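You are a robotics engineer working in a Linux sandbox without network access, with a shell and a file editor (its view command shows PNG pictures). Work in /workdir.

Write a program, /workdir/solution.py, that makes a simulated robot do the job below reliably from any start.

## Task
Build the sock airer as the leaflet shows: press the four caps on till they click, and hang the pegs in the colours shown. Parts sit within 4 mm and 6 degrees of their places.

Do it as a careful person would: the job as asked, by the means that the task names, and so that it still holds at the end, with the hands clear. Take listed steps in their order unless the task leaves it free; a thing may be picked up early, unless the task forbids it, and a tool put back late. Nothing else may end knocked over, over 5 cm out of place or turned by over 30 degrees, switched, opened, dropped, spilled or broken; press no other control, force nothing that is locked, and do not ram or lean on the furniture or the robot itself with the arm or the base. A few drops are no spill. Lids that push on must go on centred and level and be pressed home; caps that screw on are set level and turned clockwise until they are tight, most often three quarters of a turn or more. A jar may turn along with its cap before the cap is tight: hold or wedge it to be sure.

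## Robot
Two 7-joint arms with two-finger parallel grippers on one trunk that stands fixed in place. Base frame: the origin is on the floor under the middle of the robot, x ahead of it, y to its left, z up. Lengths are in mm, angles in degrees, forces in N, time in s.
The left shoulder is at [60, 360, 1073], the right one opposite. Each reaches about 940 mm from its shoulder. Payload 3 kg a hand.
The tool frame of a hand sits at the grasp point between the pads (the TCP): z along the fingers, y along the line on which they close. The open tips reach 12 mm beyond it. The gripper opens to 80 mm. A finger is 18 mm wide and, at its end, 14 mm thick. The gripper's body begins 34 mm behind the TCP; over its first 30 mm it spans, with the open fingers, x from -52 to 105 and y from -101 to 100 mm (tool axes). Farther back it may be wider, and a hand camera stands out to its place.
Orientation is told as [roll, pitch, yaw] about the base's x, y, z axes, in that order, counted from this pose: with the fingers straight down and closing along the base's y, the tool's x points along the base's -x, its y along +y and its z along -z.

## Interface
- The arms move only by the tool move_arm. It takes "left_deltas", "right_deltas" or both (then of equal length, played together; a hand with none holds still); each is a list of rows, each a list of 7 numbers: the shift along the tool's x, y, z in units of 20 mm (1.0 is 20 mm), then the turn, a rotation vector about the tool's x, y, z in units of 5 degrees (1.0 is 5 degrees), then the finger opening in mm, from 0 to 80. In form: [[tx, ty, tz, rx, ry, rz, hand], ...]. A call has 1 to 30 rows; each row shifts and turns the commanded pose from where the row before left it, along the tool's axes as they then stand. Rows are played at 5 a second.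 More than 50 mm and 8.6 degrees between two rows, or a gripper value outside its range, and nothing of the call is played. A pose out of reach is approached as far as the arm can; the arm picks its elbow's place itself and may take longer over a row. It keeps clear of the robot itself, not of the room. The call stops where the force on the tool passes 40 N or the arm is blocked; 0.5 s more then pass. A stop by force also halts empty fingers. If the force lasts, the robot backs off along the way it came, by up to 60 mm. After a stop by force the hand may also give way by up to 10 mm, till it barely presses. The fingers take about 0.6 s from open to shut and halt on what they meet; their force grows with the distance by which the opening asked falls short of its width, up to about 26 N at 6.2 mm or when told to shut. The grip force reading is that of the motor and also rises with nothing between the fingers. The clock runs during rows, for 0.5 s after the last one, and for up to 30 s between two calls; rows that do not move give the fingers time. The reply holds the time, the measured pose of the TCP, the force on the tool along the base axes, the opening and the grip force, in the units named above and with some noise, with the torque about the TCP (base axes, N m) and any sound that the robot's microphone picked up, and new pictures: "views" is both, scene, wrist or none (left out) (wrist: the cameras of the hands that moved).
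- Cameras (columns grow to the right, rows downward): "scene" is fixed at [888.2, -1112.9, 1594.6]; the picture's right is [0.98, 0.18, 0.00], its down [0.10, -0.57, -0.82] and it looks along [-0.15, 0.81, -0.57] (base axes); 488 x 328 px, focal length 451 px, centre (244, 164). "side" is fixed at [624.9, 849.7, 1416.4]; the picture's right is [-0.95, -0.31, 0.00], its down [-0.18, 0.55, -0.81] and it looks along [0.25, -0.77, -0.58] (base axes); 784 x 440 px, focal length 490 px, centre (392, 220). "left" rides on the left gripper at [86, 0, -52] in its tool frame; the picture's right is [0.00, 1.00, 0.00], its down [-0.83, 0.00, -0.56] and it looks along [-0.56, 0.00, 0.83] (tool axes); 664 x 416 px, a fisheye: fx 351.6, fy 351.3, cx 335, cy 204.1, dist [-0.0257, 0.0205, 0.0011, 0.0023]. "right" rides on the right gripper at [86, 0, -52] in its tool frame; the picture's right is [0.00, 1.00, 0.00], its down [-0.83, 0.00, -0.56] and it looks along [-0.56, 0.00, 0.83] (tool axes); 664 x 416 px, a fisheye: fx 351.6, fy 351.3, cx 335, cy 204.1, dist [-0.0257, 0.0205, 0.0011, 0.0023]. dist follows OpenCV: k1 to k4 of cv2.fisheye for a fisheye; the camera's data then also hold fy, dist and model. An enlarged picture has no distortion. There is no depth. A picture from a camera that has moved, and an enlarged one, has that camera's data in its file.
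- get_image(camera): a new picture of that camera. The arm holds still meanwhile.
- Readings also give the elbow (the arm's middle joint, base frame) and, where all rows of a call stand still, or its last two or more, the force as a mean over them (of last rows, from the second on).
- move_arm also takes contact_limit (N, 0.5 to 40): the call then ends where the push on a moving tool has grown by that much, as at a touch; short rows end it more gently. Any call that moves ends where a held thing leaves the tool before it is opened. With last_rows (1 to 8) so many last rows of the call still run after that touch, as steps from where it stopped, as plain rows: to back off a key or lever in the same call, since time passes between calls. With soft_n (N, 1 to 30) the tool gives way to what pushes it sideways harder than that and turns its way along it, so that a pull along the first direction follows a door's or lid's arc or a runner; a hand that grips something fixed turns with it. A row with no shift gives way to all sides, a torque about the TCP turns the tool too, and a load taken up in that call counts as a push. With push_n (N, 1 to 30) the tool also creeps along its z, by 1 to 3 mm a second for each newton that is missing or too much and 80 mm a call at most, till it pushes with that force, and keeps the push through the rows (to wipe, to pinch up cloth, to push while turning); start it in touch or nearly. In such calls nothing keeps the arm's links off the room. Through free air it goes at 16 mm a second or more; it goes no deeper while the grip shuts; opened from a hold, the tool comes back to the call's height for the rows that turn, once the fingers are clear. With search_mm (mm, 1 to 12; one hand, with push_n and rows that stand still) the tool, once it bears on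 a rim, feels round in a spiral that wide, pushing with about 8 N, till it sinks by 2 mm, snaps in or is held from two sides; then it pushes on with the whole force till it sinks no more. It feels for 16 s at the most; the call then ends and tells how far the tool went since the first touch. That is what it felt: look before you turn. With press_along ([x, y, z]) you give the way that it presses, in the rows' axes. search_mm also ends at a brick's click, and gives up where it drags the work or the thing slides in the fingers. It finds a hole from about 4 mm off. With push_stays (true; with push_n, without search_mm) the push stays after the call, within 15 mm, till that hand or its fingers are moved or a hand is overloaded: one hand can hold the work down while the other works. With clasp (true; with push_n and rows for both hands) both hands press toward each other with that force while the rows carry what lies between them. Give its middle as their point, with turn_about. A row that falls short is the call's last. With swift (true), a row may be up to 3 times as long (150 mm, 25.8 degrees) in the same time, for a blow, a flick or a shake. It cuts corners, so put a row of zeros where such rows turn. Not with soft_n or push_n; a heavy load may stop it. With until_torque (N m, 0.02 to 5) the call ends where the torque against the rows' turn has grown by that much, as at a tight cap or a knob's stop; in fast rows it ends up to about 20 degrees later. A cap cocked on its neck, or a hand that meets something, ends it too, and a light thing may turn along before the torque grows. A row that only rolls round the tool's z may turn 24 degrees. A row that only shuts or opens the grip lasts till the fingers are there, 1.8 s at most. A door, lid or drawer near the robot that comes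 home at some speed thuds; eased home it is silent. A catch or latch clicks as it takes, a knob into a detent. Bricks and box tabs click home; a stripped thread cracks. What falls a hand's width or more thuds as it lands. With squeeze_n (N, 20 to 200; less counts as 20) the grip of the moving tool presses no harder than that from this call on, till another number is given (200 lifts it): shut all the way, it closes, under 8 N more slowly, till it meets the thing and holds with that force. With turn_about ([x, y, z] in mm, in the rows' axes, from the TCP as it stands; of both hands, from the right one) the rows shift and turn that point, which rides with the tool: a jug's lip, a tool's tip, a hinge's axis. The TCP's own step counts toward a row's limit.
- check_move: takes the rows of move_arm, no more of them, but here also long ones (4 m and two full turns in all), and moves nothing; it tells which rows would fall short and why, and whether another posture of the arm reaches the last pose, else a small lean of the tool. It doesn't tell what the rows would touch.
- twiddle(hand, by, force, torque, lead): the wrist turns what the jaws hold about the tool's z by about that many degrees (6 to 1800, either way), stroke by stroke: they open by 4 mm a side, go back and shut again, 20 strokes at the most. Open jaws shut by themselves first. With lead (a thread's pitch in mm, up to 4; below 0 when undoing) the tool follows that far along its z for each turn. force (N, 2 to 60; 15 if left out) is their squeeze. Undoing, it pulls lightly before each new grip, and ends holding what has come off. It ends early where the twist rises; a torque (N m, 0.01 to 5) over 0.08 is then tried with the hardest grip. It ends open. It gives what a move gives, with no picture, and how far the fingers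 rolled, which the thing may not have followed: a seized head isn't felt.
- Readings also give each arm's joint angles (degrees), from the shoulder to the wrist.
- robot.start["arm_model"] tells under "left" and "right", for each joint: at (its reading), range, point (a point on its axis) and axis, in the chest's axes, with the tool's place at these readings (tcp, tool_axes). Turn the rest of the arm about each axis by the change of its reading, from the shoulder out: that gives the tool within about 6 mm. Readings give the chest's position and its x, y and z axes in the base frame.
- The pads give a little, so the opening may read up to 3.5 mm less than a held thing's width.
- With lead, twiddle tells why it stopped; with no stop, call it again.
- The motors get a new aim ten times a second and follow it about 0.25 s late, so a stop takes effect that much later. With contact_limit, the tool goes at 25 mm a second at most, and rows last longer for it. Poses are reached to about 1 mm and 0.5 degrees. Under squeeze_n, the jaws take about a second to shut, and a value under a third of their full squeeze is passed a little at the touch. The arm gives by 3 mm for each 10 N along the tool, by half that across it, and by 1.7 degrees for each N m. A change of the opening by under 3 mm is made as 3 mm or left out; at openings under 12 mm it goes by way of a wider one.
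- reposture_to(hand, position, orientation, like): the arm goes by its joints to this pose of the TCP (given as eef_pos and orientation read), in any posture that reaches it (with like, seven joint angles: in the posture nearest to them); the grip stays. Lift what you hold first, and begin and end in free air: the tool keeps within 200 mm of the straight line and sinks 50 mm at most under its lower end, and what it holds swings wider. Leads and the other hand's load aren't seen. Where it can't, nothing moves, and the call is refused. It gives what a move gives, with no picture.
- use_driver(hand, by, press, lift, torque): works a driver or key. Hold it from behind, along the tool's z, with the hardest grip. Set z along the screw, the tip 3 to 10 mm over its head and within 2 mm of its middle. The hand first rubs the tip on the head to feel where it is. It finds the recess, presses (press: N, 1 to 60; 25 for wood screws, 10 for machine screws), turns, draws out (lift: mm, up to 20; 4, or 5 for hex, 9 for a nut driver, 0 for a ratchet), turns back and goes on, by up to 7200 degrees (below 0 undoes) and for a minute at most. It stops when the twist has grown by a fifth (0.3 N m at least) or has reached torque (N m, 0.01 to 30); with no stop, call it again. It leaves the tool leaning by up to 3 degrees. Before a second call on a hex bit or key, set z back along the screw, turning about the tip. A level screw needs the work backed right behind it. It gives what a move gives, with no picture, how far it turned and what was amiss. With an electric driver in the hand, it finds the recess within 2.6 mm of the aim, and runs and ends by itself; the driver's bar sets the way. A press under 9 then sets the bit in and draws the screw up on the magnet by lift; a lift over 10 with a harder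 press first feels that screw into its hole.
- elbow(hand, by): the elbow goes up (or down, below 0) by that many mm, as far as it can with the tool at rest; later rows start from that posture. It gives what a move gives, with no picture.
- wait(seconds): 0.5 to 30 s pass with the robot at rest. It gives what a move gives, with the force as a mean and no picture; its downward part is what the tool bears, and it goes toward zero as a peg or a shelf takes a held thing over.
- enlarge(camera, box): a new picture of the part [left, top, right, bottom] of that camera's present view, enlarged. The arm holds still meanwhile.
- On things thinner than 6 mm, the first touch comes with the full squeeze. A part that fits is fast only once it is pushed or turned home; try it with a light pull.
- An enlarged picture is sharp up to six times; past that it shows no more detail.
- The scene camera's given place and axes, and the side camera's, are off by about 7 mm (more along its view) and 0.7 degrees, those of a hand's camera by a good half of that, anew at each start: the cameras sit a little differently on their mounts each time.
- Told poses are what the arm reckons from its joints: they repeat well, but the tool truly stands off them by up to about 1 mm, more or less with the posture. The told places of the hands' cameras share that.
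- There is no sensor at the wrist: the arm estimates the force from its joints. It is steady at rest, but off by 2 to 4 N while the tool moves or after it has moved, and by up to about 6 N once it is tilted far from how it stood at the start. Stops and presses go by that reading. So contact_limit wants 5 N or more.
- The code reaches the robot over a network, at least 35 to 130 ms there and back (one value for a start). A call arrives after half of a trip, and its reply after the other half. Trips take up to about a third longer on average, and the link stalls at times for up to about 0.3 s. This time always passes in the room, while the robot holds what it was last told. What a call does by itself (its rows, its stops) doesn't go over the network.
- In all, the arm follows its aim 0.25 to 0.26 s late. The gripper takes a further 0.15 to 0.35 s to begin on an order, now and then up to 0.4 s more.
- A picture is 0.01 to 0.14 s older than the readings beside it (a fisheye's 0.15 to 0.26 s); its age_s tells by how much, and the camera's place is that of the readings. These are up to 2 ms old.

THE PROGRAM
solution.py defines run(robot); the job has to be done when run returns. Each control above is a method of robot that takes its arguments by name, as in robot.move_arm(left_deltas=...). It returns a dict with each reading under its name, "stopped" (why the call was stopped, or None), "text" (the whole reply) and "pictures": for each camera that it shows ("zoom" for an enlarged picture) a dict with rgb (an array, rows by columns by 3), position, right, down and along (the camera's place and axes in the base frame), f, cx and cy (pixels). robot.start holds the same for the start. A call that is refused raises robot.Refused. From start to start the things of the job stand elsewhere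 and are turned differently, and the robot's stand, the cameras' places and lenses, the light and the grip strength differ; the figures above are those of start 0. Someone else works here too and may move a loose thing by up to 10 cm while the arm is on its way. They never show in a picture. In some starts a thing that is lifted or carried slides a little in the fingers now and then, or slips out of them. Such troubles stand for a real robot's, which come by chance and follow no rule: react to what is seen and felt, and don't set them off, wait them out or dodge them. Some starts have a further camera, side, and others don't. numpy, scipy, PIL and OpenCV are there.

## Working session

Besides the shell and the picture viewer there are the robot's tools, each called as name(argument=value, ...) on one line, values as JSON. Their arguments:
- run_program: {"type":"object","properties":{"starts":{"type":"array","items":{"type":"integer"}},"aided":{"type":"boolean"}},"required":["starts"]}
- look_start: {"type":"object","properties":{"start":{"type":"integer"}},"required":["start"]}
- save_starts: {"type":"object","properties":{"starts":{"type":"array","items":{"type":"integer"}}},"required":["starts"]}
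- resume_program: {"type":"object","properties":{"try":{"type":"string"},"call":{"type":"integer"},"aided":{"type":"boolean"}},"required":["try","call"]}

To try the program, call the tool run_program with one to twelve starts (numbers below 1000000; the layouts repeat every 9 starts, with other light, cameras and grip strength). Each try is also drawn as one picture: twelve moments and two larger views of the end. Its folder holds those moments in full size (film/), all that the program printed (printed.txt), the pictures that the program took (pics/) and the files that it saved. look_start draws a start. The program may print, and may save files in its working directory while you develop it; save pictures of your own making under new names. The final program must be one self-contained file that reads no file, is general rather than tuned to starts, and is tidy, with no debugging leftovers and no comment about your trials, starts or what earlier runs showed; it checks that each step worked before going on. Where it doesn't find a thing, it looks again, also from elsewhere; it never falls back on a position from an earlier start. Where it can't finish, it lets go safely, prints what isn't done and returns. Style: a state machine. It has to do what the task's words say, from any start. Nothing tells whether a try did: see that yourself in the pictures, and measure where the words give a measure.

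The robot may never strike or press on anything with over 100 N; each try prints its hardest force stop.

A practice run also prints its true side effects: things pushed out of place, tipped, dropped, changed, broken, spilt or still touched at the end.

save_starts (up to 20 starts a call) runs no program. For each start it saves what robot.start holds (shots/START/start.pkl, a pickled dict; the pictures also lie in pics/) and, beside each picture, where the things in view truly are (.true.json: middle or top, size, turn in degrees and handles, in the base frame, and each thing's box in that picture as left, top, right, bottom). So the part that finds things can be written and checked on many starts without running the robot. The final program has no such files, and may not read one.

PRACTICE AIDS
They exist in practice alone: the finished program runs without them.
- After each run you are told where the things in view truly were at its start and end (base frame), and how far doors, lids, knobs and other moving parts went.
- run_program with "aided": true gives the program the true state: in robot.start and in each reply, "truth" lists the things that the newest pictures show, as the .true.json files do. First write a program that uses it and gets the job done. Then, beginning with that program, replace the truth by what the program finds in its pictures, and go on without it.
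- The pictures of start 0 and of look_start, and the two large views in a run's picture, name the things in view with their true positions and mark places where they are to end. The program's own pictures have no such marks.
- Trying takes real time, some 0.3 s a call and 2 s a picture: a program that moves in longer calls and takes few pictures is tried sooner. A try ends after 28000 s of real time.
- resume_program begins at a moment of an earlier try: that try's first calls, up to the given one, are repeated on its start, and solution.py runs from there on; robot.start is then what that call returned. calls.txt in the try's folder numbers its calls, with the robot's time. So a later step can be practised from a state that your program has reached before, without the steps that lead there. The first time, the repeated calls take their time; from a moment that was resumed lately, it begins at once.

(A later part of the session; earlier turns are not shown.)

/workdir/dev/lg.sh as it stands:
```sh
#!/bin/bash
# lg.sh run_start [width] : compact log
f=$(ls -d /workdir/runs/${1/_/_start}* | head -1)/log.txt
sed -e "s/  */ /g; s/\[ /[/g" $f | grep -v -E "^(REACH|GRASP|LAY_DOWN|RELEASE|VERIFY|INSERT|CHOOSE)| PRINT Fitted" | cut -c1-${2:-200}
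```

run_program(starts=[200,201,202,203,204,205,206,207,208], aided=true)

```text
start 200: the program ran to its end; ended at 552 s after 246 calls; force stops 0; side effects: none; picture: runs/029_start200/film.png
truly, at the start (base frame, mm): teal airer base middle [852.0, -5.0, 758.0], turned -76.0 degrees; white airer leg middle [897.0, 196.0, 748.0], turned -89.0 degrees; white airer leg middle [872.0, 241.0, 748.0], turned -85.0 degrees; white airer leg middle [845.0, 290.0, 748.0], turned -93.0 degrees; white airer leg middle [840.0, 362.0, 748.0], turned -95.0 degrees; grey end rail middle [611.0, 296.0, 746.0], turned 6.0 degrees; wooden peg bar middle [636.0, -65.0, 746.0], turned -88.0 degrees; grey end rail middle [672.0, 313.0, 746.0], turned -7.0 degrees; wooden peg bar middle [688.0, 15.0, 746.0], turned -92.0 degrees; red dolly peg middle [829.0, -308.0, 786.0], turned -88.0 degrees; red dolly peg middle [783.0, -355.0, 786.0], turned -88.0 degrees; yellow dolly peg middle [780.0, -265.0, 786.0], turned -88.0 degrees; yellow dolly peg middle [833.0, -398.0, 786.0], turned -88.0 degrees; purple dolly peg middle [785.0, -400.0, 786.0], turned -88.0 degrees; purple dolly peg middle [828.0, -263.0, 786.0], turned -88.0 degrees; blue dolly peg middle [831.0, -353.0, 786.0], turned -88.0 degrees
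truly, at the end (base frame, mm): teal airer base middle [688.0, 6.0, 758.0], turned -88.0 degrees; white airer leg middle [897.0, 196.0, 748.0], turned -89.0 degrees; white airer leg middle [872.0, 241.0, 748.0], turned -85.0 degrees; white airer leg middle [845.0, 290.0, 748.0], turned -93.0 degrees; white airer leg middle [840.0, 362.0, 748.0], turned -95.0 degrees; grey end rail middle [611.0, 296.0, 746.0], turned 6.0 degrees; wooden peg bar middle [771.0, -527.0, 746.0], turned -180.0 degrees; grey end rail middle [672.0, 313.0, 746.0], turned -7.0 degrees; wooden peg bar middle [771.0, -596.0, 746.0], turned 180.0 degrees; red dolly peg middle [829.0, -308.0, 786.0], turned -88.0 degrees; red dolly peg middle [783.0, -355.0, 786.0], turned -88.0 degrees; yellow dolly peg middle [780.0, -265.0, 786.0], turned -88.0 degrees; yellow dolly peg middle [833.0, -398.0, 786.0], turned -88.0 degrees; purple dolly peg middle [785.0, -400.0, 786.0], turned -88.0 degrees; purple dolly peg middle [828.0, -263.0, 786.0], turned -88.0 degrees; blue dolly peg middle [831.0, -353.0, 786.0], turned -88.0 degrees
halted at 246

start 201: the program ran to its end; ended at 560 s after 261 calls; force stops 0; side effects: none; picture: runs/029_start201/film.png
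truly, at the start (base frame, mm): teal airer base middle [829.0, -2.0, 758.0], turned -85.0 degrees; white airer leg middle [825.0, 223.0, 748.0], turned -93.0 degrees; white airer leg middle [830.0, 260.0, 748.0], turned -90.0 degrees; white airer leg middle [829.0, 313.0, 748.0], turned -89.0 degrees; white airer leg middle [816.0, 370.0, 748.0], turned -94.0 degrees; grey end rail middle [626.0, 325.0, 746.0], turned 1.0 degrees; wooden peg bar middle [635.0, 42.0, 746.0], turned -89.0 degrees; grey end rail middle [668.0, 307.0, 746.0], turned 1.0 degrees; wooden peg bar middle [688.0, -51.0, 746.0], turned -89.0 degrees; red dolly peg middle [846.0, -319.0, 786.0], turned -61.0 degrees; red dolly peg middle [825.0, -381.0, 786.0], turned -61.0 degrees; yellow dolly peg middle [783.0, -302.0, 786.0], turned -61.0 degrees; yellow dolly peg middle [889.0, -398.0, 786.0], turned -61.0 degrees; purple dolly peg middle [847.0, -421.0, 786.0], turned -61.0 degrees; purple dolly peg middle [825.0, -279.0, 786.0], turned -61.0 degrees; blue dolly peg middle [868.0, -358.0, 786.0], turned -61.0 degrees
truly, at the end (base frame, mm): teal airer base middle [687.0, 0.0, 758.0], turned -90.0 degrees; white airer leg middle [825.0, 223.0, 748.0], turned -93.0 degrees; white airer leg middle [830.0, 260.0, 748.0], turned -90.0 degrees; white airer leg middle [829.0, 313.0, 748.0], turned -89.0 degrees; white airer leg middle [816.0, 370.0, 748.0], turned -94.0 degrees; grey end rail middle [626.0, 325.0, 746.0], turned 1.0 degrees; wooden peg bar middle [735.0, -454.0, 746.0], turned 150.0 degrees; grey end rail middle [668.0, 307.0, 746.0], turned 1.0 degrees; wooden peg bar middle [771.0, -595.0, 746.0], turned -180.0 degrees; red dolly peg middle [846.0, -319.0, 786.0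], turned -61.0 degrees; red dolly peg middle [825.0, -381.0, 786.0], turned -61.0 degrees; yellow dolly peg middle [783.0, -302.0, 786.0], turned -61.0 degrees; yellow dolly peg middle [889.0, -398.0, 786.0], turned -61.0 degrees; purple dolly peg middle [847.0, -421.0, 786.0], turned -61.0 degrees; purple dolly peg middle [620.0, 22.0, 754.0], turned 44.0 degrees; blue dolly peg middle [868.0, -358.0, 786.0], turned -61.0 degrees
#31 Setback in READ_LEAFLET: the leaflet's plan is not to be seen
halted at 261

start 202: the program ran to its end; ended at 551 s after 253 calls; force stops 0; side effects: none; picture: runs/029_start202/film.png
truly, at the start (base frame, mm): teal airer base middle [848.0, 2.0, 758.0], turned -74.0 degrees; white airer leg middle [851.0, 218.0, 748.0], turned -96.0 degrees; white airer leg middle [849.0, 262.0, 748.0], turned -90.0 degrees; white airer leg middle [849.0, 296.0, 748.0], turned -90.0 degrees; white airer leg middle [857.0, 366.0, 748.0], turned -76.0 degrees; grey end rail middle [617.0, 312.0, 746.0], turned 12.0 degrees; wooden peg bar middle [627.0, 15.0, 746.0], turned -98.0 degrees; grey end rail middle [687.0, 285.0, 746.0], turned 9.0 degrees; wooden peg bar middle [687.0, 0.0, 746.0], turned -90.0 degrees; red dolly peg middle [824.0, -250.0, 786.0], turned -88.0 degrees; red dolly peg middle [778.0, -297.0, 786.0], turned -88.0 degrees; yellow dolly peg middle [774.0, -207.0, 786.0], turned -88.0 degrees; yellow dolly peg middle [828.0, -340.0, 786.0], turned -88.0 degrees; purple dolly peg middle [780.0, -342.0, 786.0], turned -88.0 degrees; purple dolly peg middle [822.0, -205.0, 786.0], turned -88.0 degrees; blue dolly peg middle [826.0, -295.0, 786.0], turned -88.0 degrees
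truly, at the end (base frame, mm): teal airer base middle [688.0, -30.0, 758.0], turned -95.0 degrees; white airer leg middle [851.0, 218.0, 748.0], turned -96.0 degrees; white airer leg middle [849.0, 262.0, 748.0], turned -90.0 degrees; white airer leg middle [849.0, 296.0, 748.0], turned -90.0 degrees; white airer leg middle [857.0, 366.0, 748.0], turned -76.0 degrees; grey end rail middle [617.0, 312.0, 746.0], turned 12.0 degrees; wooden peg bar middle [771.0, -489.0, 746.0], turned -150.0 degrees; grey end rail middle [687.0, 285.0, 746.0], turned 9.0 degrees; wooden peg bar middle [841.0, -523.0, 746.0], turned -150.0 degrees; red dolly peg middle [824.0, -251.0, 786.0], turned -87.0 degrees; red dolly peg middle [778.0, -299.0, 786.0], turned -89.0 degrees; yellow dolly peg middle [774.0, -209.0, 786.0], turned -87.0 degrees; yellow dolly peg middle [828.0, -341.0, 786.0], turned -87.0 degrees; purple dolly peg middle [650.0, -59.0, 754.0], turned 90.0 degrees; purple dolly peg middle [822.0, -206.0, 786.0], turned -87.0 degrees; blue dolly peg middle [826.0, -296.0, 786.0], turned -87.0 degrees
#203 #213 #226 #237 halted at 253

start 203: the program ran to its end; ended at 556 s after 255 calls; force stops 0; side effects: none; picture: runs/029_start203/film.png
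truly, at the start (base frame, mm): teal airer base middle [846.0, 8.0, 758.0], turned -78.0 degrees; white airer leg middle [816.0, 224.0, 748.0], turned -92.0 degrees; white airer leg middle [851.0, 262.0, 748.0], turned -89.0 degrees; white airer leg middle [832.0, 311.0, 748.0], turned -90.0 degrees; white airer leg middle [862.0, 380.0, 748.0], turned -83.0 degrees; grey end rail middle [623.0, 307.0, 746.0], turned 2.0 degrees; wooden peg bar middle [624.0, -94.0, 746.0], turned -89.0 degrees; grey end rail middle [672.0, 282.0, 746.0], turned 2.0 degrees; wooden peg bar middle [675.0, -75.0, 746.0], turned -91.0 degrees; red dolly peg middle [873.0, -306.0, 786.0], turned -116.0 degrees; red dolly peg middle [811.0, -326.0, 786.0], turned -116.0 degrees; yellow dolly peg middle [849.0, -245.0, 786.0], turned -116.0 degrees; yellow dolly peg middle [834.0, -388.0, 786.0], turned -116.0 degrees; purple dolly peg middle [791.0, -367.0, 786.0], turned -116.0 degrees; purple dolly peg middle [893.0, -266.0, 786.0], turned -116.0 degrees; blue dolly peg middle [854.0, -347.0, 786.0], turned -116.0 degrees
truly, at the end (base frame, mm): teal airer base middle [688.0, -1.0, 758.0], turned -90.0 degrees; white airer leg middle [816.0, 224.0, 748.0], turned -92.0 degrees; white airer leg middle [851.0, 262.0, 748.0], turned -89.0 degrees; white airer leg middle [832.0, 311.0, 748.0], turned -90.0 degrees; white airer leg middle [862.0, 380.0, 748.0], turned -83.0 degrees; grey end rail middle [623.0, 307.0, 746.0], turned 2.0 degrees; wooden peg bar middle [735.0, -490.0, 746.0], turned 150.0 degrees; grey end rail middle [672.0, 282.0, 746.0], turned 2.0 degrees; wooden peg bar middle [874.0, -490.0, 746.0], turned -30.0 degrees; red dolly peg middle [873.0, -306.0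, 786.0], turned -116.0 degrees; red dolly peg middle [811.0, -326.0, 786.0], turned -116.0 degrees; yellow dolly peg middle [849.0, -245.0, 786.0], turned -116.0 degrees; yellow dolly peg middle [834.0, -388.0, 786.0], turned -116.0 degrees; purple dolly peg middle [791.0, -367.0, 786.0], turned -116.0 degrees; purple dolly peg middle [893.0, -266.0, 786.0], turned -116.0 degrees; blue dolly peg middle [854.0, -347.0, 786.0], turned -116.0 degrees
halted at 255

start 204: the program ran to its end; ended at 591 s after 261 calls; force stops 0; side effects: none; picture: runs/029_start204/film.png
truly, at the start (base frame, mm): teal airer base middle [855.0, -8.0, 758.0], turned -98.0 degrees; white airer leg middle [832.0, 205.0, 748.0], turned -86.0 degrees; white airer leg middle [865.0, 274.0, 748.0], turned -92.0 degrees; white airer leg middle [817.0, 316.0, 748.0], turned -86.0 degrees; white airer leg middle [823.0, 387.0, 748.0], turned -101.0 degrees; grey end rail middle [608.0, 270.0, 746.0], turned 2.0 degrees; wooden peg bar middle [638.0, 21.0, 746.0], turned -93.0 degrees; grey end rail middle [675.0, 301.0, 746.0], turned -2.0 degrees; wooden peg bar middle [693.0, -7.0, 746.0], turned -88.0 degrees; red dolly peg middle [850.0, -312.0, 786.0], turned -109.0 degrees; red dolly peg middle [789.0, -338.0, 786.0], turned -109.0 degrees; yellow dolly peg middle [819.0, -253.0, 786.0], turned -109.0 degrees; yellow dolly peg middle [820.0, -397.0, 786.0], turned -109.0 degrees; purple dolly peg middle [774.0, -381.0, 786.0], turned -109.0 degrees; purple dolly peg middle [865.0, -269.0, 786.0], turned -109.0 degrees; blue dolly peg middle [835.0, -354.0, 786.0], turned -109.0 degrees
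truly, at the end (base frame, mm): teal airer base middle [688.0, 5.0, 758.0], turned -90.0 degrees; white airer leg middle [832.0, 205.0, 748.0], turned -86.0 degrees; white airer leg middle [865.0, 274.0, 748.0], turned -92.0 degrees; white airer leg middle [817.0, 316.0, 748.0], turned -86.0 degrees; white airer leg middle [823.0, 387.0, 748.0], turned -101.0 degrees; grey end rail middle [608.0, 270.0, 746.0], turned 2.0 degrees; wooden peg bar middle [771.0, -524.0, 746.0], turned -180.0 degrees; grey end rail middle [675.0, 301.0, 746.0], turned -2.0 degrees; wooden peg bar middle [771.0, -595.0, 746.0], turned -180.0 degrees; red dolly peg middle [850.0, -312.0, 786.0], turned -109.0 degrees; red dolly peg middle [789.0, -338.0, 786.0], turned -109.0 degrees; yellow dolly peg middle [819.0, -253.0, 786.0], turned -109.0 degrees; yellow dolly peg middle [820.0, -397.0, 786.0], turned -109.0 degrees; purple dolly peg middle [774.0, -381.0, 786.0], turned -109.0 degrees; purple dolly peg middle [865.0, -269.0, 786.0], turned -109.0 degrees; blue dolly peg middle [835.0, -354.0, 786.0], turned -109.0 degrees
halted at 261

start 205: the program ran to its end; ended at 552 s after 245 calls; force stops 2, the hardest at 40 N; side effects: none; picture: runs/029_start205/film.png
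truly, at the start (base frame, mm): teal airer base middle [855.0, -3.0, 758.0], turned -81.0 degrees; white airer leg middle [847.0, 194.0, 748.0], turned -87.0 degrees; white airer leg middle [856.0, 263.0, 748.0], turned -97.0 degrees; white airer leg middle [846.0, 312.0, 748.0], turned -87.0 degrees; white airer leg middle [824.0, 386.0, 748.0], turned -83.0 degrees; grey end rail middle [604.0, 259.0, 746.0], turned 4.0 degrees; wooden peg bar middle [617.0, -67.0, 746.0], turned -88.0 degrees; grey end rail middle [667.0, 292.0, 746.0], turned -5.0 degrees; wooden peg bar middle [703.0, 44.0, 746.0], turned -89.0 degrees; red dolly peg middle [818.0, -323.0, 786.0], turned -91.0 degrees; red dolly peg middle [770.0, -368.0, 786.0], turned -91.0 degrees; yellow dolly peg middle [771.0, -278.0, 786.0], turned -91.0 degrees; yellow dolly peg middle [817.0, -413.0, 786.0], turned -91.0 degrees; purple dolly peg middle [769.0, -413.0, 786.0], turned -91.0 degrees; purple dolly peg middle [819.0, -278.0, 786.0], turned -91.0 degrees; blue dolly peg middle [818.0, -368.0, 786.0], turned -91.0 degrees
truly, at the end (base frame, mm): teal airer base middle [688.0, -4.0, 758.0], turned -90.0 degrees; white airer leg middle [847.0, 194.0, 748.0], turned -87.0 degrees; white airer leg middle [856.0, 263.0, 748.0], turned -97.0 degrees; white airer leg middle [846.0, 312.0, 748.0], turned -87.0 degrees; white airer leg middle [824.0, 386.0, 748.0], turned -83.0 degrees; grey end rail middle [604.0, 259.0, 746.0], turned 4.0 degrees; wooden peg bar middle [770.0, -560.0, 746.0], turned -180.0 degrees; grey end rail middle [667.0, 292.0, 746.0], turned -5.0 degrees; wooden peg bar middle [735.0, -490.0, 746.0], turned -180.0 degrees; red dolly peg middle [818.0, -323.0, 786.0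], turned -91.0 degrees; red dolly peg middle [770.0, -368.0, 786.0], turned -91.0 degrees; yellow dolly peg middle [771.0, -278.0, 786.0], turned -91.0 degrees; yellow dolly peg middle [817.0, -413.0, 786.0], turned -91.0 degrees; purple dolly peg middle [669.0, 70.0, 754.0], turned -82.0 degrees; purple dolly peg middle [819.0, -278.0, 786.0], turned -91.0 degrees; blue dolly peg middle [818.0, -368.0, 786.0], turned -91.0 degrees
halted at 245

start 206: the program ran to its end; ended at 241 s after 134 calls; force stops 0; side effects: none; picture: runs/029_start206/film.png
truly, at the start (base frame, mm): teal airer base middle [857.0, 19.0, 758.0], turned -77.0 degrees; white airer leg middle [830.0, 210.0, 748.0], turned -90.0 degrees; white airer leg middle [814.0, 272.0, 748.0], turned -89.0 degrees; white airer leg middle [821.0, 322.0, 748.0], turned -93.0 degrees; white airer leg middle [822.0, 394.0, 748.0], turned -85.0 degrees; grey end rail middle [624.0, 257.0, 746.0], turned -2.0 degrees; wooden peg bar middle [633.0, -105.0, 746.0], turned -89.0 degrees; grey end rail middle [667.0, 275.0, 746.0], turned -2.0 degrees; wooden peg bar middle [681.0, -27.0, 746.0], turned -88.0 degrees; red dolly peg middle [833.0, -236.0, 786.0], turned -83.0 degrees; red dolly peg middle [791.0, -286.0, 786.0], turned -83.0 degrees; yellow dolly peg middle [780.0, -197.0, 786.0], turned -83.0 degrees; yellow dolly peg middle [844.0, -325.0, 786.0], turned -83.0 degrees; purple dolly peg middle [797.0, -331.0, 786.0], turned -83.0 degrees; purple dolly peg middle [828.0, -191.0, 786.0], turned -83.0 degrees; blue dolly peg middle [839.0, -281.0, 786.0], turned -83.0 degrees
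truly, at the end (base frame, mm): teal airer base middle [689.0, 0.0, 758.0], turned -90.0 degrees; white airer leg middle [830.0, 210.0, 748.0], turned -90.0 degrees; white airer leg middle [814.0, 272.0, 748.0], turned -89.0 degrees; white airer leg middle [821.0, 322.0, 748.0], turned -93.0 degrees; white airer leg middle [822.0, 394.0, 748.0], turned -85.0 degrees; grey end rail middle [624.0, 257.0, 746.0], turned -2.0 degrees; wooden peg bar middle [735.0, -492.0, 746.0], turned 150.0 degrees; grey end rail middle [667.0, 275.0, 746.0], turned -2.0 degrees; wooden peg bar middle [875.0, -457.0, 746.0], turned -30.0 degrees; red dolly peg middle [833.0, -236.0, 786.0], turned -83.0 degrees; red dolly peg middle [791.0, -286.0, 786.0], turned -83.0 degrees; yellow dolly peg middle [780.0, -197.0, 786.0], turned -83.0 degrees; yellow dolly peg middle [844.0, -325.0, 786.0], turned -83.0 degrees; purple dolly peg middle [797.0, -331.0, 786.0], turned -83.0 degrees; purple dolly peg middle [828.0, -191.0, 786.0], turned -83.0 degrees; blue dolly peg middle [839.0, -281.0, 786.0], turned -83.0 degrees
halted at 134

start 207: the program ran to its end; ended at 606 s after 270 calls; force stops 0; side effects: none; picture: runs/029_start207/film.png
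truly, at the start (base frame, mm): teal airer base middle [836.0, 13.0, 758.0], turned -97.0 degrees; white airer leg middle [852.0, 216.0, 748.0], turned -84.0 degrees; white airer leg middle [830.0, 269.0, 748.0], turned -87.0 degrees; white airer leg middle [830.0, 310.0, 748.0], turned -90.0 degrees; white airer leg middle [849.0, 354.0, 748.0], turned -84.0 degrees; grey end rail middle [624.0, 291.0, 746.0], turned 3.0 degrees; wooden peg bar middle [619.0, -12.0, 746.0], turned -88.0 degrees; grey end rail middle [682.0, 244.0, 746.0], turned -7.0 degrees; wooden peg bar middle [681.0, -43.0, 746.0], turned -86.0 degrees; red dolly peg middle [826.0, -248.0, 786.0], turned -76.0 degrees; red dolly peg middle [790.0, -303.0, 786.0], turned -76.0 degrees; yellow dolly peg middle [769.0, -216.0, 786.0], turned -76.0 degrees; yellow dolly peg middle [848.0, -336.0, 786.0], turned -76.0 degrees; purple dolly peg middle [801.0, -347.0, 786.0], turned -76.0 degrees; purple dolly peg middle [816.0, -205.0, 786.0], turned -76.0 degrees; blue dolly peg middle [837.0, -292.0, 786.0], turned -76.0 degrees
truly, at the end (base frame, mm): teal airer base middle [687.0, 9.0, 758.0], turned -90.0 degrees; white airer leg middle [852.0, 216.0, 748.0], turned -84.0 degrees; white airer leg middle [830.0, 269.0, 748.0], turned -87.0 degrees; white airer leg middle [830.0, 310.0, 748.0], turned -90.0 degrees; white airer leg middle [849.0, 354.0, 748.0], turned -84.0 degrees; grey end rail middle [624.0, 291.0, 746.0], turned 3.0 degrees; wooden peg bar middle [770.0, -489.0, 746.0], turned -150.0 degrees; grey end rail middle [770.0, 421.0, 746.0], turned 90.0 degrees; wooden peg bar middle [770.0, -594.0, 746.0], turned 180.0 degrees; red dolly peg middle [826.0, -248.0, 786.0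], turned -76.0 degrees; red dolly peg middle [790.0, -303.0, 786.0], turned -76.0 degrees; yellow dolly peg middle [769.0, -216.0, 786.0], turned -76.0 degrees; yellow dolly peg middle [848.0, -336.0, 786.0], turned -76.0 degrees; purple dolly peg middle [684.0, -100.0, 754.0], turned 139.0 degrees; purple dolly peg middle [816.0, -205.0, 786.0], turned -76.0 degrees; blue dolly peg middle [837.0, -292.0, 786.0], turned -76.0 degrees
halted at 270

start 208: the program ran to its end; ended at 556 s after 244 calls; force stops 0; side effects: none; picture: runs/029_start208/film.png
truly, at the start (base frame, mm): teal airer base middle [848.0, 16.0, 758.0], turned -102.0 degrees; white airer leg middle [843.0, 222.0, 748.0], turned -87.0 degrees; white airer leg middle [830.0, 260.0, 748.0], turned -90.0 degrees; white airer leg middle [818.0, 305.0, 748.0], turned -86.0 degrees; white airer leg middle [824.0, 387.0, 748.0], turned -95.0 degrees; grey end rail middle [625.0, 284.0, 746.0], turned -2.0 degrees; wooden peg bar middle [640.0, -95.0, 746.0], turned -93.0 degrees; grey end rail middle [678.0, 301.0, 746.0], turned 0.0 degrees; wooden peg bar middle [687.0, 0.0, 746.0], turned -90.0 degrees; red dolly peg middle [875.0, -291.0, 786.0], turned -104.0 degrees; red dolly peg middle [818.0, -323.0, 786.0], turned -104.0 degrees; yellow dolly peg middle [839.0, -235.0, 786.0], turned -104.0 degrees; yellow dolly peg middle [854.0, -378.0, 786.0], turned -104.0 degrees; purple dolly peg middle [807.0, -366.0, 786.0], turned -104.0 degrees; purple dolly peg middle [886.0, -247.0, 786.0], turned -104.0 degrees; blue dolly peg middle [864.0, -334.0, 786.0], turned -104.0 degrees
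truly, at the end (base frame, mm): teal airer base middle [689.0, 14.0, 758.0], turned -92.0 degrees; white airer leg middle [843.0, 222.0, 748.0], turned -87.0 degrees; white airer leg middle [830.0, 260.0, 748.0], turned -90.0 degrees; white airer leg middle [818.0, 305.0, 748.0], turned -86.0 degrees; white airer leg middle [824.0, 387.0, 748.0], turned -95.0 degrees; grey end rail middle [625.0, 284.0, 746.0], turned -2.0 degrees; wooden peg bar middle [771.0, -490.0, 746.0], turned 180.0 degrees; grey end rail middle [678.0, 301.0, 746.0], turned 0.0 degrees; wooden peg bar middle [770.0, -560.0, 746.0], turned 180.0 degrees; red dolly peg middle [875.0, -290.0, 786.0], turned -104.0 degrees; red dolly peg middle [818.0, -323.0, 786.0], turned -104.0 degrees; yellow dolly peg middle [839.0, -235.0, 786.0], turned -104.0 degrees; yellow dolly peg middle [854.0, -378.0, 786.0], turned -104.0 degrees; purple dolly peg middle [807.0, -366.0, 786.0], turned -104.0 degrees; purple dolly peg middle [886.0, -247.0, 786.0], turned -104.0 degrees; blue dolly peg middle [864.0, -334.0, 786.0], turned -104.0 degrees
halted at 244
```

```bash
cd /workdir/runs; grep -h -E "RESULT (pinch|stopped)" 029_*/log.txt | sed 's/  RESULT //' | awk '{print}' | sort -k1,1 -k22,22 | cut -c1-130; grep -h -E "RESULT nudge" 029_*/log.txt | sed -e "s/  */ /g; s/\[ /[/g" | cut -c1-150; grep -E "TROUBLE|NOT FOUND|NO CATCH|STOPPED|Traceback" 029_*/log.txt | cut -c1-220
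```

```text
pinch open 44 lean 36 skew -11 aside -5 spot 38 depth 1.0 toward tip w 9.6 dz 1.1 after 9.4 HELD
pinch open 44 lean 37 skew 3 aside -6 spot 42 depth 2.9 toward head w 10.4 dz 0.3 after 10.4 HELD
pinch open 44 lean 38 skew -10 aside -4 spot 63 depth 2.0 toward tip w 10.4 dz 0.3 after 10.4 HELD
pinch open 44 lean 38 skew -29 aside 3 spot 30 depth 2.5 toward tip w 10.6 dz 1.9 after 10.6 HELD
pinch open 44 lean 38 skew 26 aside 4 spot 68 depth -1.3 toward tip w 18.2 dz 0.5 after 18.2 HELD
pinch open 44 lean 39 skew -36 aside 4 spot 59 depth 4.0 toward tip w 10.2 dz 4.0 after 10.2 HELD
pinch open 44 lean 40 skew -21 aside 5 spot 72 depth 0.3 toward head w 18.4 dz -0.1 after 18.4 HELD
pinch open 44 lean 40 skew -33 aside 5 spot 47 depth 1.0 toward tip w 10.4 dz 1.6 after 10.4 HELD
pinch open 44 lean 41 skew -2 aside 1 spot 17 depth -1.1 toward head w 10.1 dz -0.1 after 10.1 HELD
pinch open 44 lean 41 skew -27 aside 0 spot 76 depth 6.7 toward head w 20.3 dz -0.4 after 20.3 HELD
pinch open 44 lean 41 skew 20 aside -6 spot 76 depth 7.1 toward head w 19.9 dz 0.0 after 19.9 HELD
pinch open 44 lean 41 skew 5 aside -3 spot 64 depth 1.8 toward tip w 10.4 dz 0.5 after 10.4 HELD
pinch open 44 lean 42 skew -4 aside -9 spot 26 depth 0.2 toward tip w 10.4 dz 0.6 after 10.4 HELD
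pinch open 44 lean 42 skew -6 aside -6 spot 55 depth 3.4 toward tip w 10.5 dz 0.5 after 10.5 HELD
pinch open 44 lean 43 skew 22 aside 10 spot 55 depth -1.0 toward head w 10.1 dz 0.5 after 10.1 HELD
pinch open 44 lean 45 skew -28 aside 0 spot 59 depth 2.1 toward head w 10.7 dz 0.5 after 10.7 HELD
pinch open 44 lean 45 skew 3 aside 5 spot 57 depth 1.4 toward head w 10.4 dz 0.1 after 10.4 HELD
pinch open 44 lean 47 skew -36 aside -3 spot 18 depth -0.0 toward head w 10.4 dz 0.5 after 10.4 HELD
pinch open 44 lean 48 skew -3 aside 7 spot 24 depth 3.1 toward tip w 10.4 dz -0.1 after 10.4 HELD
pinch open 44 lean 49 skew -20 aside 2 spot 63 depth 3.1 toward head w 16.4 dz 0.5 after 16.4 HELD
pinch open 44 lean 50 skew -33 aside 3 spot 68 depth 4.3 toward head w 17.5 dz 0.3 after 17.5 HELD
pinch open 44 lean 50 skew 2 aside -7 spot 72 depth 6.5 toward tip w 18.9 dz 0.2 after 18.5 HELD
pinch open 44 lean 51 skew -5 aside -9 spot 34 depth 1.1 toward head w 10.4 dz 0.3 after 10.4 HELD
pinch open 44 lean 51 skew 1 aside -4 spot 26 depth 4.0 toward head w 10.4 dz -0.1 after 10.4 HELD
pinch open 44 lean 52 skew 24 aside -9 spot 72 depth 7.4 toward tip w 20.4 dz 0.0 after 20.4 HELD
pinch open 44 lean 53 skew -19 aside 6 spot 39 depth 0.6 toward tip w 9.8 dz 1.2 after 9.4 HELD
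pinch open 44 lean 53 skew -39 aside 8 spot 76 depth 7.6 toward head w 20.4 dz 0.2 after 20.4 HELD
pinch open 44 lean 53 skew -7 aside -4 spot 63 depth 1.6 toward tip w 18.5 dz 0.1 after 18.5 HELD
pinch open 80 lean 37 skew -29 aside -13 spot 26 depth 4.0 toward tip w 10.8 dz -0.3 after 10.8 HELD
pinch open 80 lean 37 skew -50 aside 6 spot 30 depth 3.5 toward head w 10.4 dz 1.5 after 10.4 HELD
pinch open 80 lean 38 skew -28 aside 21 spot 30 depth 3.3 toward tip w 10.1 dz 1.2 after 10.1 HELD
pinch open 80 lean 38 skew -7 aside -23 spot 42 depth 1.2 toward tip w 10.4 dz 0.7 after 10.4 HELD
pinch open 80 lean 39 skew -31 aside 1 spot 51 depth 3.3 toward tip w 10.6 dz 0.8 after 10.6 HELD
pinch open 80 lean 39 skew -33 aside 18 spot 76 depth 7.7 toward head w 20.2 dz 0.1 after 20.2 HELD
pinch open 80 lean 40 skew -13 aside -4 spot 22 depth 2.6 toward head w 10.7 dz -0.2 after 10.7 HELD
pinch open 80 lean 40 skew 12 aside -27 spot 30 depth -0.8 toward tip w 8.8 dz 1.1 after 8.8 HELD
pinch open 80 lean 41 skew -14 aside -21 spot 55 depth 3.2 toward tip w 10.9 dz 0.3 after 10.9 HELD
pinch open 80 lean 41 skew 15 aside -20 spot 47 depth 1.1 toward head w 9.5 dz 0.5 after 9.2 HELD
pinch open 80 lean 42 skew 25 aside -20 spot 47 depth 0.1 toward head w 9.1 dz 2.7 after 10.4 HELD
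pinch open 80 lean 43 skew 30 aside 19 spot 51 depth 4.2 toward head w 10.6 dz 0.0 after 10.6 HELD
pinch open 80 lean 43 skew 53 aside 1 spot 64 depth 3.6 toward tip w 20.6 dz -0.8 after 20.6 HELD
pinch open 80 lean 44 skew 31 aside 4 spot 59 depth 2.1 toward head w 10.4 dz 0.5 after 10.6 HELD
pinch open 80 lean 44 skew 32 aside -22 spot 68 depth -0.9 toward head w 10.1 dz 2.1 after 10.1 HELD
pinch open 80 lean 45 skew 25 aside 3 spot 47 depth 0.5 toward tip w 10.4 dz -0.3 after 10.4 HELD
pinch open 80 lean 46 skew 34 aside -9 spot 21 depth 1.1 toward tip w 10.0 dz 0.0 after 10.0 HELD
pinch open 80 lean 46 skew 38 aside -1 spot 21 depth 3.3 toward head w 10.4 dz 0.5 after 10.4 HELD
pinch open 80 lean 47 skew 47 aside -5 spot 30 depth 2.3 toward head w 9.5 dz 3.9 after 9.5 HELD
pinch open 80 lean 48 skew -43 aside 10 spot 51 depth 2.2 toward tip w 10.0 dz 0.1 after 10.0 HELD
pinch open 80 lean 48 skew -5 aside 3 spot 46 depth 3.6 toward tip w 10.8 dz 0.1 after 10.8 HELD
pinch open 80 lean 49 skew -32 aside -13 spot 14 depth 0.0 toward head w 10.4 dz 0.7 after 10.4 HELD
pinch open 80 lean 49 skew 14 aside 15 spot 42 depth -1.0 toward tip w 10.4 dz -0.2 after 10.4 HELD
pinch open 80 lean 49 skew 25 aside 14 spot 32 depth 10.8 toward tip w 10.8 dz -0.2 after 10.8 HELD
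pinch open 80 lean 50 skew 42 aside 18 spot 68 depth 1.7 toward head w 20.6 dz 0.1 after 20.6 HELD
pinch open 80 lean 55 skew 53 aside -10 spot 63 depth 3.2 toward head w 19.6 dz 0.5 after 19.6 HELD
pinch open 44 lean 41 skew -26 aside -10 spot 51 depth -0.1 toward tip w 0.0 dz 3.2 after 43.4 MISSED
pinch open 44 lean 43 skew 38 aside 9 spot 59 depth 0.7 toward head w 0.0 dz 6.9 after 44.0 MISSED
pinch open 44 lean 45 skew -41 aside -5 spot 18 depth -1.5 toward tip w 0.0 dz 3.5 after 44.3 MISSED
pinch open 44 lean 45 skew 25 aside 6 spot 17 depth -1.7 toward tip w 0.0 dz 3.1 after 44.1 MISSED
pinch open 44 lean 52 skew -7 aside 3 spot 64 depth -1.7 toward tip w 0.0 dz 4.6 after 43.9 MISSED
pinch open 44 lean 56 skew 34 aside -2 spot 38 depth 1.8 toward tip w 0.0 dz 4.3 after 44.5 MISSED
pinch open 80 lean 36 skew -28 aside -30 spot 17 depth 8.7 toward head w 0.0 dz 0.0 after 79.9 MISSED
pinch open 80 lean 40 skew 18 aside -25 spot 39 depth -1.6 toward tip w 0.0 dz 3.7 after 80.0 MISSED
pinch open 80 lean 40 skew 49 aside 3 spot 13 depth -1.3 toward tip w 0.0 dz 3.3 after 80.1 MISSED
pinch open 80 lean 43 skew -22 aside 9 spot 39 depth -1.4 toward tip w 0.0 dz 3.5 after 79.6 MISSED
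pinch open 80 lean 44 skew 38 aside -14 spot 39 depth 0.1 toward tip w 0.0 dz 4.4 after 79.8 MISSED
pinch open 80 lean 46 skew -19 aside -17 spot 13 depth 1.8 toward tip w 0.0 dz 4.7 after 80.0 MISSED
pinch open 80 lean 46 skew 35 aside -14 spot 43 depth -0.6 toward head w 0.0 dz 2.9 after 80.1 MISSED
pinch open 80 lean 46 skew 43 aside -18 spot 35 depth -1.6 toward head w 0.0 dz 5.0 after 80.1 MISSED
pinch open 80 lean 47 skew 4 aside -1 spot 65 depth 0.5 toward tip w 0.0 dz -0.1 after 79.8 MISSED
pinch open 80 lean 49 skew -25 aside 6 spot 38 depth 2.2 toward head w 0.0 dz -0.3 after 80.1 MISSED
pinch open 80 lean 51 skew -32 aside 23 spot 29 depth 3.2 toward tip w 0.0 dz 5.9 after 79.6 MISSED
pinch open 80 lean 56 skew -50 aside 14 spot 76 depth 6.0 toward tip w 0.0 dz 0.5 after 79.8 MISSED
 RESULT nudge True lean 37 stroke [3.1 -59.8 0. ] from [633.8 92.1 752.3] 21
 RESULT nudge predicted [635.4 61.6 752.3] -16 got [637.9 63.5 755.7] -19
 RESULT nudge True lean 38 stroke [24.9 67.2 0. ] from [639.1 33.9 752.4] 4
 RESULT nudge predicted [663.4 82.2 752.4] 36 got [633.3 77.8 752.4] 37
 RESULT nudge True lean 40 stroke [51.3 -40.7 0. ] from [747.1 -30.4 758. ] 138
 RESULT nudge predicted [797.1 -70. 758. ] 138 got [743.7 -32.1 759.1] 143
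 RESULT nudge True lean 48 stroke [11.8 33. 0. ] from [712.6 -98.5 757.8] 135
 RESULT nudge predicted [712.6 -78.1 757.8] 115 got [722.6 -82.6 753.9] 127
 RESULT nudge True lean 39 stroke [40.7 7.7 0. ] from [633.6 36.6 758.9] 5
 RESULT nudge predicted [669.3 43.3 758.9] 5 got [713.2 -30.4 753.6] 18
 RESULT nudge True lean 41 stroke [-14.9 -48.6 0. ] from [643.9 42.2 753.9] -59
 RESULT nudge False lean 52 stroke [56.2 12.8 0. ] from [706.7 45.9 753. ] -58
 RESULT nudge predicted [750.2 55.3 753. ] -77 got [744.9 52.8 767.5] -47
 RESULT nudge False lean 37 stroke [-22.9 -44.9 0. ] from [745.3 60. 753.8] -56
 RESULT nudge predicted [733.4 28.3 753.8] -76 got [748.9 25.8 754. ] -65
 RESULT nudge False lean 50 stroke [-59.4 -5.1 0. ] from [737.8 -93. 754. ] 125
 RESULT nudge predicted [693.5 -89.5 754. ] 153 got [724.1 -95.4 752.6] 125
 RESULT nudge False lean 56 stroke [-4.2 39.8 0. ] from [651. -66.1 753.1] 6
 RESULT nudge True lean 41 stroke [-16. -44.8 0. ] from [638.7 68.2 753.3] -52
 RESULT nudge predicted [639.7 41.7 753.3] -74 got [635.6 37.8 753.3] -90
 RESULT nudge True lean 49 stroke [-21.6 -37.1 0. ] from [734.5 -36.9 757.7] -168
 RESULT nudge predicted [717.8 -62.1 757.7] 178 got [743.3 -40.5 753.3] -167
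 RESULT nudge True lean 42 stroke [-26.8 57.8 0. ] from [628.9 -20.6 753.1] 47
 RESULT nudge predicted [619.8 20.8 753.1] 81 got [615.8 11.7 754.1] 97
 RESULT nudge True lean 41 stroke [0.4 -85.4 0. ] from [615.8 11.7 754.1] 97
 RESULT nudge predicted [616.1 -66.6 754.1] 97 got [618.5 -65.7 753.6] 94
 RESULT nudge True lean 43 stroke [-75.5 59. 0. ] from [712.2 33. 752.4] -44
 RESULT nudge predicted [643.4 86.9 752.4] -44 got [667.3 102.8 755.2] -64
 RESULT nudge False lean 44 stroke [60.1 32.2 0. ] from [663.2 -40.4 753.7] 117
 RESULT nudge predicted [702.6 -15.5 753.7] 81 got [701.3 -20.5 752.4] 96
 RESULT nudge True lean 45 stroke [-5.5 -27.2 0. ] from [642.8 -6.2 754. ] -55
 RESULT nudge predicted [642.2 -22.3 754. ] -43 got [629.4 -17. 752.9] -60
 RESULT nudge True lean 39 stroke [21.6 23.3 0. ] from [718.5 -82.6 755.6] -29
 RESULT nudge False lean 36 stroke [38.9 -11.1 0. ] from [663.3 -55.7 755.1] -130
 RESULT nudge predicted [691.4 -63. 755.1] -140 got [685. -64.6 752.6] -129
 RESULT nudge True lean 57 stroke [5.3 37.7 0. ] from [721.5 39.6 755.3] -166
 RESULT nudge predicted [726. 53.7 755.3] 172 got [729.4 42.8 754.8] 165
 RESULT nudge True lean 37 stroke [42.7 28.2 0. ] from [694.8 29.7 753.1] 154
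 RESULT nudge predicted [715.5 37.9 753.1] 122 got [713.4 59.5 752.7] -35
 RESULT nudge False lean 44 stroke [-21.9 54.5 0. ] from [723.7 113.4 750.8] 5
 RESULT nudge predicted [703.2 163.3 750.8] -5 got [706.7 118.6 769.5] 126
 RESULT nudge True lean 57 stroke [-60.1 63.5 0. ] from [706.7 118.6 769.5] 126
 RESULT nudge predicted [652.9 175.4 769.5] 126 got [711.4 116.6 772.1] 100
 RESULT nudge False lean 37 stroke [62.1 -2.3 0. ] from [681.9 -63.4 751.5] 49
 RESULT nudge predicted [720.7 -59.4 751.5] 91 got [719. -56.6 752.5] 61
029_start201/log.txt:  TROUBLE the leaflet's plan is not to be seen
029_start202/log.txt:  TROUBLE the left hand is hemmed in
029_start202/log.txt:  TROUBLE the fingers met something beside the cap
029_start202/log.txt:  TROUBLE the fingers met something beside the cap
029_start202/log.txt:  TROUBLE the fingers met something beside the cap
029_start202/log.txt:  TROUBLE the fingers met something beside the cap
029_start202/log.txt:  TROUBLE the fingers met something beside the cap
029_start202/log.txt:  TROUBLE the fingers met something beside the cap
029_start202/log.txt:  TROUBLE the fingers met something beside the cap
029_start202/log.txt:  TROUBLE the fingers met something beside the cap
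029_start204/log.txt:  TROUBLE there is no clear way for the right arm
029_start205/log.txt:   #115 t=254 r 10 [673.0, -12.0, 766.9] F [1.7, 2.7, -2.5] w 0.0 STOPPED stopped in row 17 (right hand): the force on the tool passed its limit at 40 N (the readings are from after the stop); the co
029_start205/log.txt:   #184 t=439 l  [723.9, 62.6, 770.1] F [-1.6, 0.9, 1.4] w 9.1 STOPPED stopped in row 1 (left hand): the force on the tool passed its limit at 40 N (the readings are from after the stop); the command
029_start206/log.txt:  NOT FOUND
029_start206/log.txt:   #117 t=214 r  [675.1, -80.1, 897.6] F [0.4, -1.7, -0.6] w 0.0 STOPPED stopped in row 10 (right hand): the held thing left the tool; the commanded pose is now the measured one HEARD thud
029_start206/log.txt:  TROUBLE the cap has slipped from the right hand
029_start207/log.txt:   #172 t=403 l  [725.2, 8.1, 815.3] F [-0.7, 0.7, 1.6] w 0.0 STOPPED stopped in row 9 (left hand): the held thing left the tool; the commanded pose is now the measured one 
029_start207/log.txt:  TROUBLE the peg has slipped from the left hand
029_start207/log.txt:   #182 t=427 l  [752.4, 31.5, 772.0] F [-0.5, 0.5, 1.9] w 0.0 STOPPED stopped in row 1 (left hand): the held thing left the tool; the commanded pose is now the measured one 
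029_start208/log.txt:   #81 t=161 r  [732.5, 50.4, 818.7] F [-2.4, -0.8, -0.5] w 0.0 STOPPED stopped in row 5 (right hand): the held thing left the tool; the commanded pose is now the measured one 
029_start208/log.txt:  TROUBLE the peg has slipped from the right hand
```

```bash
cd /workdir/dev; ./lg.sh 029_202 220 | grep -n -B14 -A14 "hemmed in" | cut -c1-220; ./lg.sh 029_202 | tail -32; ./lg.sh 029_201 | head -30; ./lg.sh 029_205 260 | grep -B4 -A4 "passed its limit"
```

```text
83- fit #85 peg 0.78/59 e0.7 moved [0.1 -0.2 0. ] [-0. -0. 0.] err [0.4 0.8 -0.2]
84- fit #85 peg 0.62/104 e0.6 moved [1.5 1. -2.4] [-9.3 -4.5 -2. ] err [0. -0.1 1.3]
85- fit #85 peg 0.72/53 e0.7 moved [0. -0.1 -0. ] [-0. -0. -0.] err [0.1 -0.1 1.3]
86- fit #85 peg 0.53/51 e0.5 moved [0. 0.2 0.1] [-0. -0. 0.] err [0.1 0.1 1.4]
87- fit #85 peg 0.87/120 e0.9 moved [1.8 2.1 -3.9] [5.1 5.3 4.1] err [0.3 1. -0.2]
88- fit #85 peg 0.95/61 e0.9 moved [-0.1 0.2 0. ] [-0. -0. 0.] err [0.2 1.2 -0.2]
89- fit #85 peg 0.75/59 e0.6 moved [0.1 -0.2 0. ] [-0. -0. 0.] err [0.4 0.9 -0.2]
90- AT [745.3 60. 753.8] heading -56 local [59.8 63.8 13.8]
91- #87 t=188 l [769.3, 74.5, 790.9] F [3.6, 2.6, 7.1] w 0.0 
92- #88 t=190 l 10 [769.3, 74.5, 791.4] F [2.2, -1.1, 3.1] w 0.0 STOP 
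93- RESULT nudge False lean 37 stroke [-22.9 -44.9 0. ] from [745.3 60. 753.8] -56
94- #89 t=191 l 10 [769.3, 74.4, 791.4] F [2.5, -0.8, 1.9] w 0.0 STOP 
95- #90 t=192 l 20 [769.4, 74.5, 790.6] F [1.3, 4.9, 9.6] w 0.0 
96- #91 t=193 l 30 [769.5, 74.2, 789.6] F [-2.2, 10.5, 17.4] w 0.0 
97: TROUBLE the left hand is hemmed in
98- !! #94 teal airer base is at [688.0, -30.0, 758.0] model [686. -4.3 757.9] 
99- !! #94 purple dolly peg is at [748.0, 25.0, 754.0] model [819. -206.3 786. ] 
100- fit #96 base 0.35/921 e0.5 moved [4. -6.7 -0. ] [-0. -0. -5.4] err [2.1 19.1 -0.1]
101- fit #96 peg 0.92/133 e0.9 moved [2.6 -0.7 -4.2] [-1.4 -3. -3.7] err [0.8 0.8 0.1]
102- fit #96 peg 0.97/69 e1.0 moved [0. 0.1 -0.2] [-0. -0. 0.] err [0.9 0.9 -0.1]
103- fit #96 peg 0.88/64 e0.9 moved [-0. -0.1 0. ] [0. 0. -0.] err [0.8 0.7 0.1]
104- fit #96 peg 0.53/130 e0.6 moved [3.3 -2.8 -3.8] [-9.2 -0.1 -2.6] err [1.6 -1.2 0.5]
105- fit #96 peg 0.57/69 e0.6 moved [-0.2 0.3 -0. ] [-0. -0. 0.] err [1.4 -0.9 0.5]
106- fit #96 peg 0.50/60 e0.5 moved [0. -0. 0.1] [0. 0. -0.] err [1.6 -1.3 0.5]
107- fit #96 peg 0.94/133 e0.9 moved [-1.2 6.2 -4.2] [-2.2 -1.3 -3.7] err [0.9 0.8 -0. ]
108- fit #96 peg 0.97/68 e1.0 moved [-0. 0.2 -0.2] [-0. 0. 0.1] err [0.9 0.9 -0.2]
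109- fit #96 peg 0.88/64 e0.9 moved [0. -0.1 0.1] [0. 0. -0.1] err [0.9 0.7 0. ]
110- fit #96 peg 0.54/130 e0.6 moved [-0.7 4.3 -3.4] [-4.8 -7.4 -2.5] err [1.4 -1.2 0.8]
111- fit #96 peg 0.57/69 e0.6 moved [-0.1 0.3 -0. ] [-0. -0. 0.] err [1.3 -0.9 0.8]
 fit #229 cap 0.37/78 e0.3 moved [0.5 2.3 0. ] [-0. 0. 0.1] 
 fit #229 cap 0.31/49 e0.3 moved [1.7 -2.7 -0. ] [0. -0. 4.7] 
 fit #229 cap 0.32/50 e0.4 moved [2.7 -2.5 -0. ] [-0. 0. -3.1] 
 fit #229 cap 0.52/50 e0.6 moved [0.5 -2.2 -0. ] [0. -0. 11.3] 
 fit #229 cap 0.84/50 e1.0 moved [1.3 -1.8 -0. ] [-0. -0. 2.] 
 fit #229 cap 0.38/50 e0.5 moved [0.7 -2.1 -0. ] [0. 0. -7.9] 
 fit #229 cap 0.32/50 e0.4 moved [0.1 -3.5 -0. ] [-0. -0. 2.] 
 fit #229 cap 0.39/49 e0.6 moved [2.2 -3.3 -0. ] [0. -0. 4.6] 
 fit #229 cap 0.32/78 e0.3 moved [-1.8 0.7 -0. ] [0. -0. 0.2] 
 fit #229 cap 0.47/79 e0.5 moved [-0.5 -0. 0. ] [0. 0. 7.4] 
 fit #229 cap 0.56/79 e0.5 moved [-0.1 0.3 0. ] [-0. -0. 5.8] 
 fit #229 cap 0.46/79 e0.5 moved [0. 0.4 0. ] [-0. -0. -13.1] 
 fit #229 cap 0.58/78 e0.5 moved [1.2 -2. -0. ] [0. 0. -0.] 
 #233 t=517 r 8.0 [677.2, -194.6, 769.9] F [-0.1, 0.9, 0.7] w 31.9 STOP 
 #235 t=520 r 8.0 [676.3, -195.4, 770.0] F [-0.1, 0.5, 1.4] w 31.9 STOP 
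 #237 t=522 r 8.0 [678.1, -193.6, 769.8] F [0.3, 0.9, -0.1] w 31.9 STOP 
 TROUBLE the fingers met something beside the cap
 TROUBLE the fingers met something beside the cap
LOOK_ROUND #238 t=524
LOOK_CLOSER #247 t=540
 fit #253 base 0.73/499 e0.9 moved [-1.2 0.6 0. ] [0. -0. 1.8] err [0.8 0.6 -0.1]
 fit #253 base 0.82/438 e0.8 moved [-1.2 -1.2 0. ] [0. -0. 1.9] err [0.8 -1.2 -0.1]
 fit #253 base 0.30/475 e0.3 moved [-0.3 3.5 0. ] [0. -0. -1.5] err [-0.8 -19. -0.1]
 fit #253 base 0.39/435 e0.2 moved [-0.2 2.2 -0. ] [-0. 0. -1.4] err [-0.7 -20.3 -0.1]
 fit #253 base 0.12/439 e0.2 moved [-1.1 2.9 0. ] [-0. 0. 1.3] 
 fit #253 base 0.10/414 e0.2 moved [-4.6 1.9 0. ] [-0. 0. 0.3] 
 fit #253 base 0.05/576 e0.1 moved [2.7 0.8 -0. ] [0. 0. -2.2] 
 fit #253 base 0.16/425 e0.1 moved [-17.7 1.7 0. ] [0. 0. -2.5] 
 fit #253 base 0.28/474 e0.2 moved [1.1 1.7 -0. ] [-0. -0. -0.3] err [2.4 19.3 -0.1]
 fit #253 base 0.37/435 e0.1 moved [1.2 0.5 -0. ] [-0. 0. -0.1] err [2.4 18.2 -0.1]
 PRINT halted at 253
END t=550 calls 253 cpu 68 rss 289
LOOK_ROUND #0 t=0
READ_LEAFLET #18 t=27
 TROUBLE the leaflet's plan is not to be seen
 PRINT Setback in READ_LEAFLET: the leaflet's plan is not to be seen
RECOVER #31 t=42
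LOOK_ROUND #31 t=42
READ_LEAFLET #40 t=57
 PRINT Pegs from left to right: {'far': ['purple', 'purple', 'blue', 'blue'], 'near': ['red', 'red', 'yellow', 'yellow']}
TAKE_STOCK #44 t=60
 STOCK {'rail': 2, 'peg': 8, 'leg': 4, 'cap': 4, 'bar': 2} base [828.7 -2.5] 5 cpu 7
BRING_HOME #44 t=60
 PLAN right bar (634,41) y91 l0 -> SPOT (735,-455) y-30 l0 m61 o38/38 cpu 1s
 fit #47 bar 0.98/494 e1.0 moved [0.9 0.2 0. ] [-0. 0. -0.2] err [0.1 -0.1 0. ]
 fit #47 bar 0.98/305 e1.0 moved [-0.1 0.1 0. ] [0. -0. 0.1] err [0.1 -0.1 0. ]
 #49 t=82 r 8.0 [634.5, 41.9, 753.4] F [-0.2, 1.1, 0.2] w 38.5 
 #53 t=85 r [634.7, 42.2, 753.3] F [0.4, 1.1, 0.1] w 25.2 
 #56 t=94 r 8.0 [735.5, -454.6, 753.7] F [0.5, 0.0, 0.1] w 25.2 
BRING_HOME #58 t=97
 PLAN right bar (688,-51) y90 l0 -> SPOT (770,-595) y0 l0 m62 o38/38 cpu 1s
 fit #60 bar 0.98/494 e1.0 moved [-0.1 -0.3 0. ] [-0. 0. -0.1] err [-0. -0.4 0. ]
 #62 t=106 r 8.0 [687.4, -51.2, 753.8] F [-0.5, 1.3, 0.7] w 38.1 
 #66 t=109 r [687.9, -51.1, 753.0] F [0.4, 1.2, 0.8] w 25.2 
 #69 t=117 r 8.0 [770.9, -595.6, 752.9] F [-1.4, 0.1, 2.0] w 25.2 
BRING_HOME #71 t=120
 HAUL right [828.7 -2.5] 5 -> [688. 3.] 0 cpu 2
MOVE_BASE #71 t=120
 fit #73 base 0.82/423 e0.8 moved [1.2 0.5 0. ] [0. -0. -0.1] err [0.9 0. -0.1]
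 #75 t=130 r 8.0 [754.5, -8.9, 762.4] F [0.8, 0.6, 0.4] w 79.4 
 fit #78 base 0.83/425 e0.9 moved [-1.2 -2.7 0. ] [0. -0. -0.2] err [0.8 0.1 -0.1]
 fit #80 peg_above 0.91/64 e1.0 moved [0.5 0.6 0. ] [0.4 0.5 0. ] err [-0.5 -0. 0. ]
 fit #113 peg 0.51/80 e0.6 moved [0.1 -0. -0.1] [-0. -0. 0.] err [-2.6 2.4 2.1]
 fit #113 peg 0.53/64 e0.5 moved [-0.1 -0. -0.1] [0. 0. -0.] err [-2.8 2.4 2.1]
 AT [663.2 -40.4 753.7] heading 117 local [-24.8 -37. 13.7]
 #114 t=250 r [628.5, -45.6, 785.9] F [-0.9, 3.0, -3.2] w 0.0 
 #115 t=254 r 10 [673.0, -12.0, 766.9] F [1.7, 2.7, -2.5] w 0.0 STOPPED stopped in row 17 (right hand): the force on the tool passed its limit at 40 N (the readings are from after the stop); the commanded pose is now the m 
 RESULT nudge False lean 44 stroke [60.1 32.2 0. ] from [663.2 -40.4 753.7] 117
 #116 t=259 r 10 [627.9, -44.9, 785.7] F [1.8, 2.6, -2.7] w 0.0 
 #117 t=264 r [665.3, -17.2, 906.0] F [0.3, -0.4, 0.7] w 0.0 
 !! #118 purple dolly peg is at [701.0, -21.0, 754.0] model [817.6 -278.5 786. ] 
--
 fit #180 peg 0.54/70 e0.4 moved [0. 0.1 -0. ] [-0. -0. 0.] err [1. -2.4 1. ]
 fit #180 peg 0.53/57 e0.4 moved [0.1 -0.1 0. ] [0. 0. -0.] err [1. -2.5 1.1]
 AT [720.8 44.8 752.2] heading -36 local [34.3 49. 12.2]
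 #183 t=438 l 10 [723.6, 62.2, 767.4] F [-3.3, -1.3, -2.0] w 80.1 
 #184 t=439 l [723.9, 62.6, 770.1] F [-1.6, 0.9, 1.4] w 9.1 STOPPED stopped in row 1 (left hand): the force on the tool passed its limit at 40 N (the readings are from after the stop); the commanded pose is now the mea 
 #185 t=441 l 10 [715.2, 57.4, 787.4] F [-0.2, 1.1, -3.2] w 10.4 
 RESULT pinch open 80 lean 42 skew 25 aside -20 spot 47 depth 0.1 toward head w 9.1 dz 2.7 after 10.4 HELD
 #188 t=450 l [648.1, 61.3, 806.6] F [-0.2, 0.5, 1.0] w 50.4 HEARD thud
 DROPPED peg [647.6 61.8 790. ]
```

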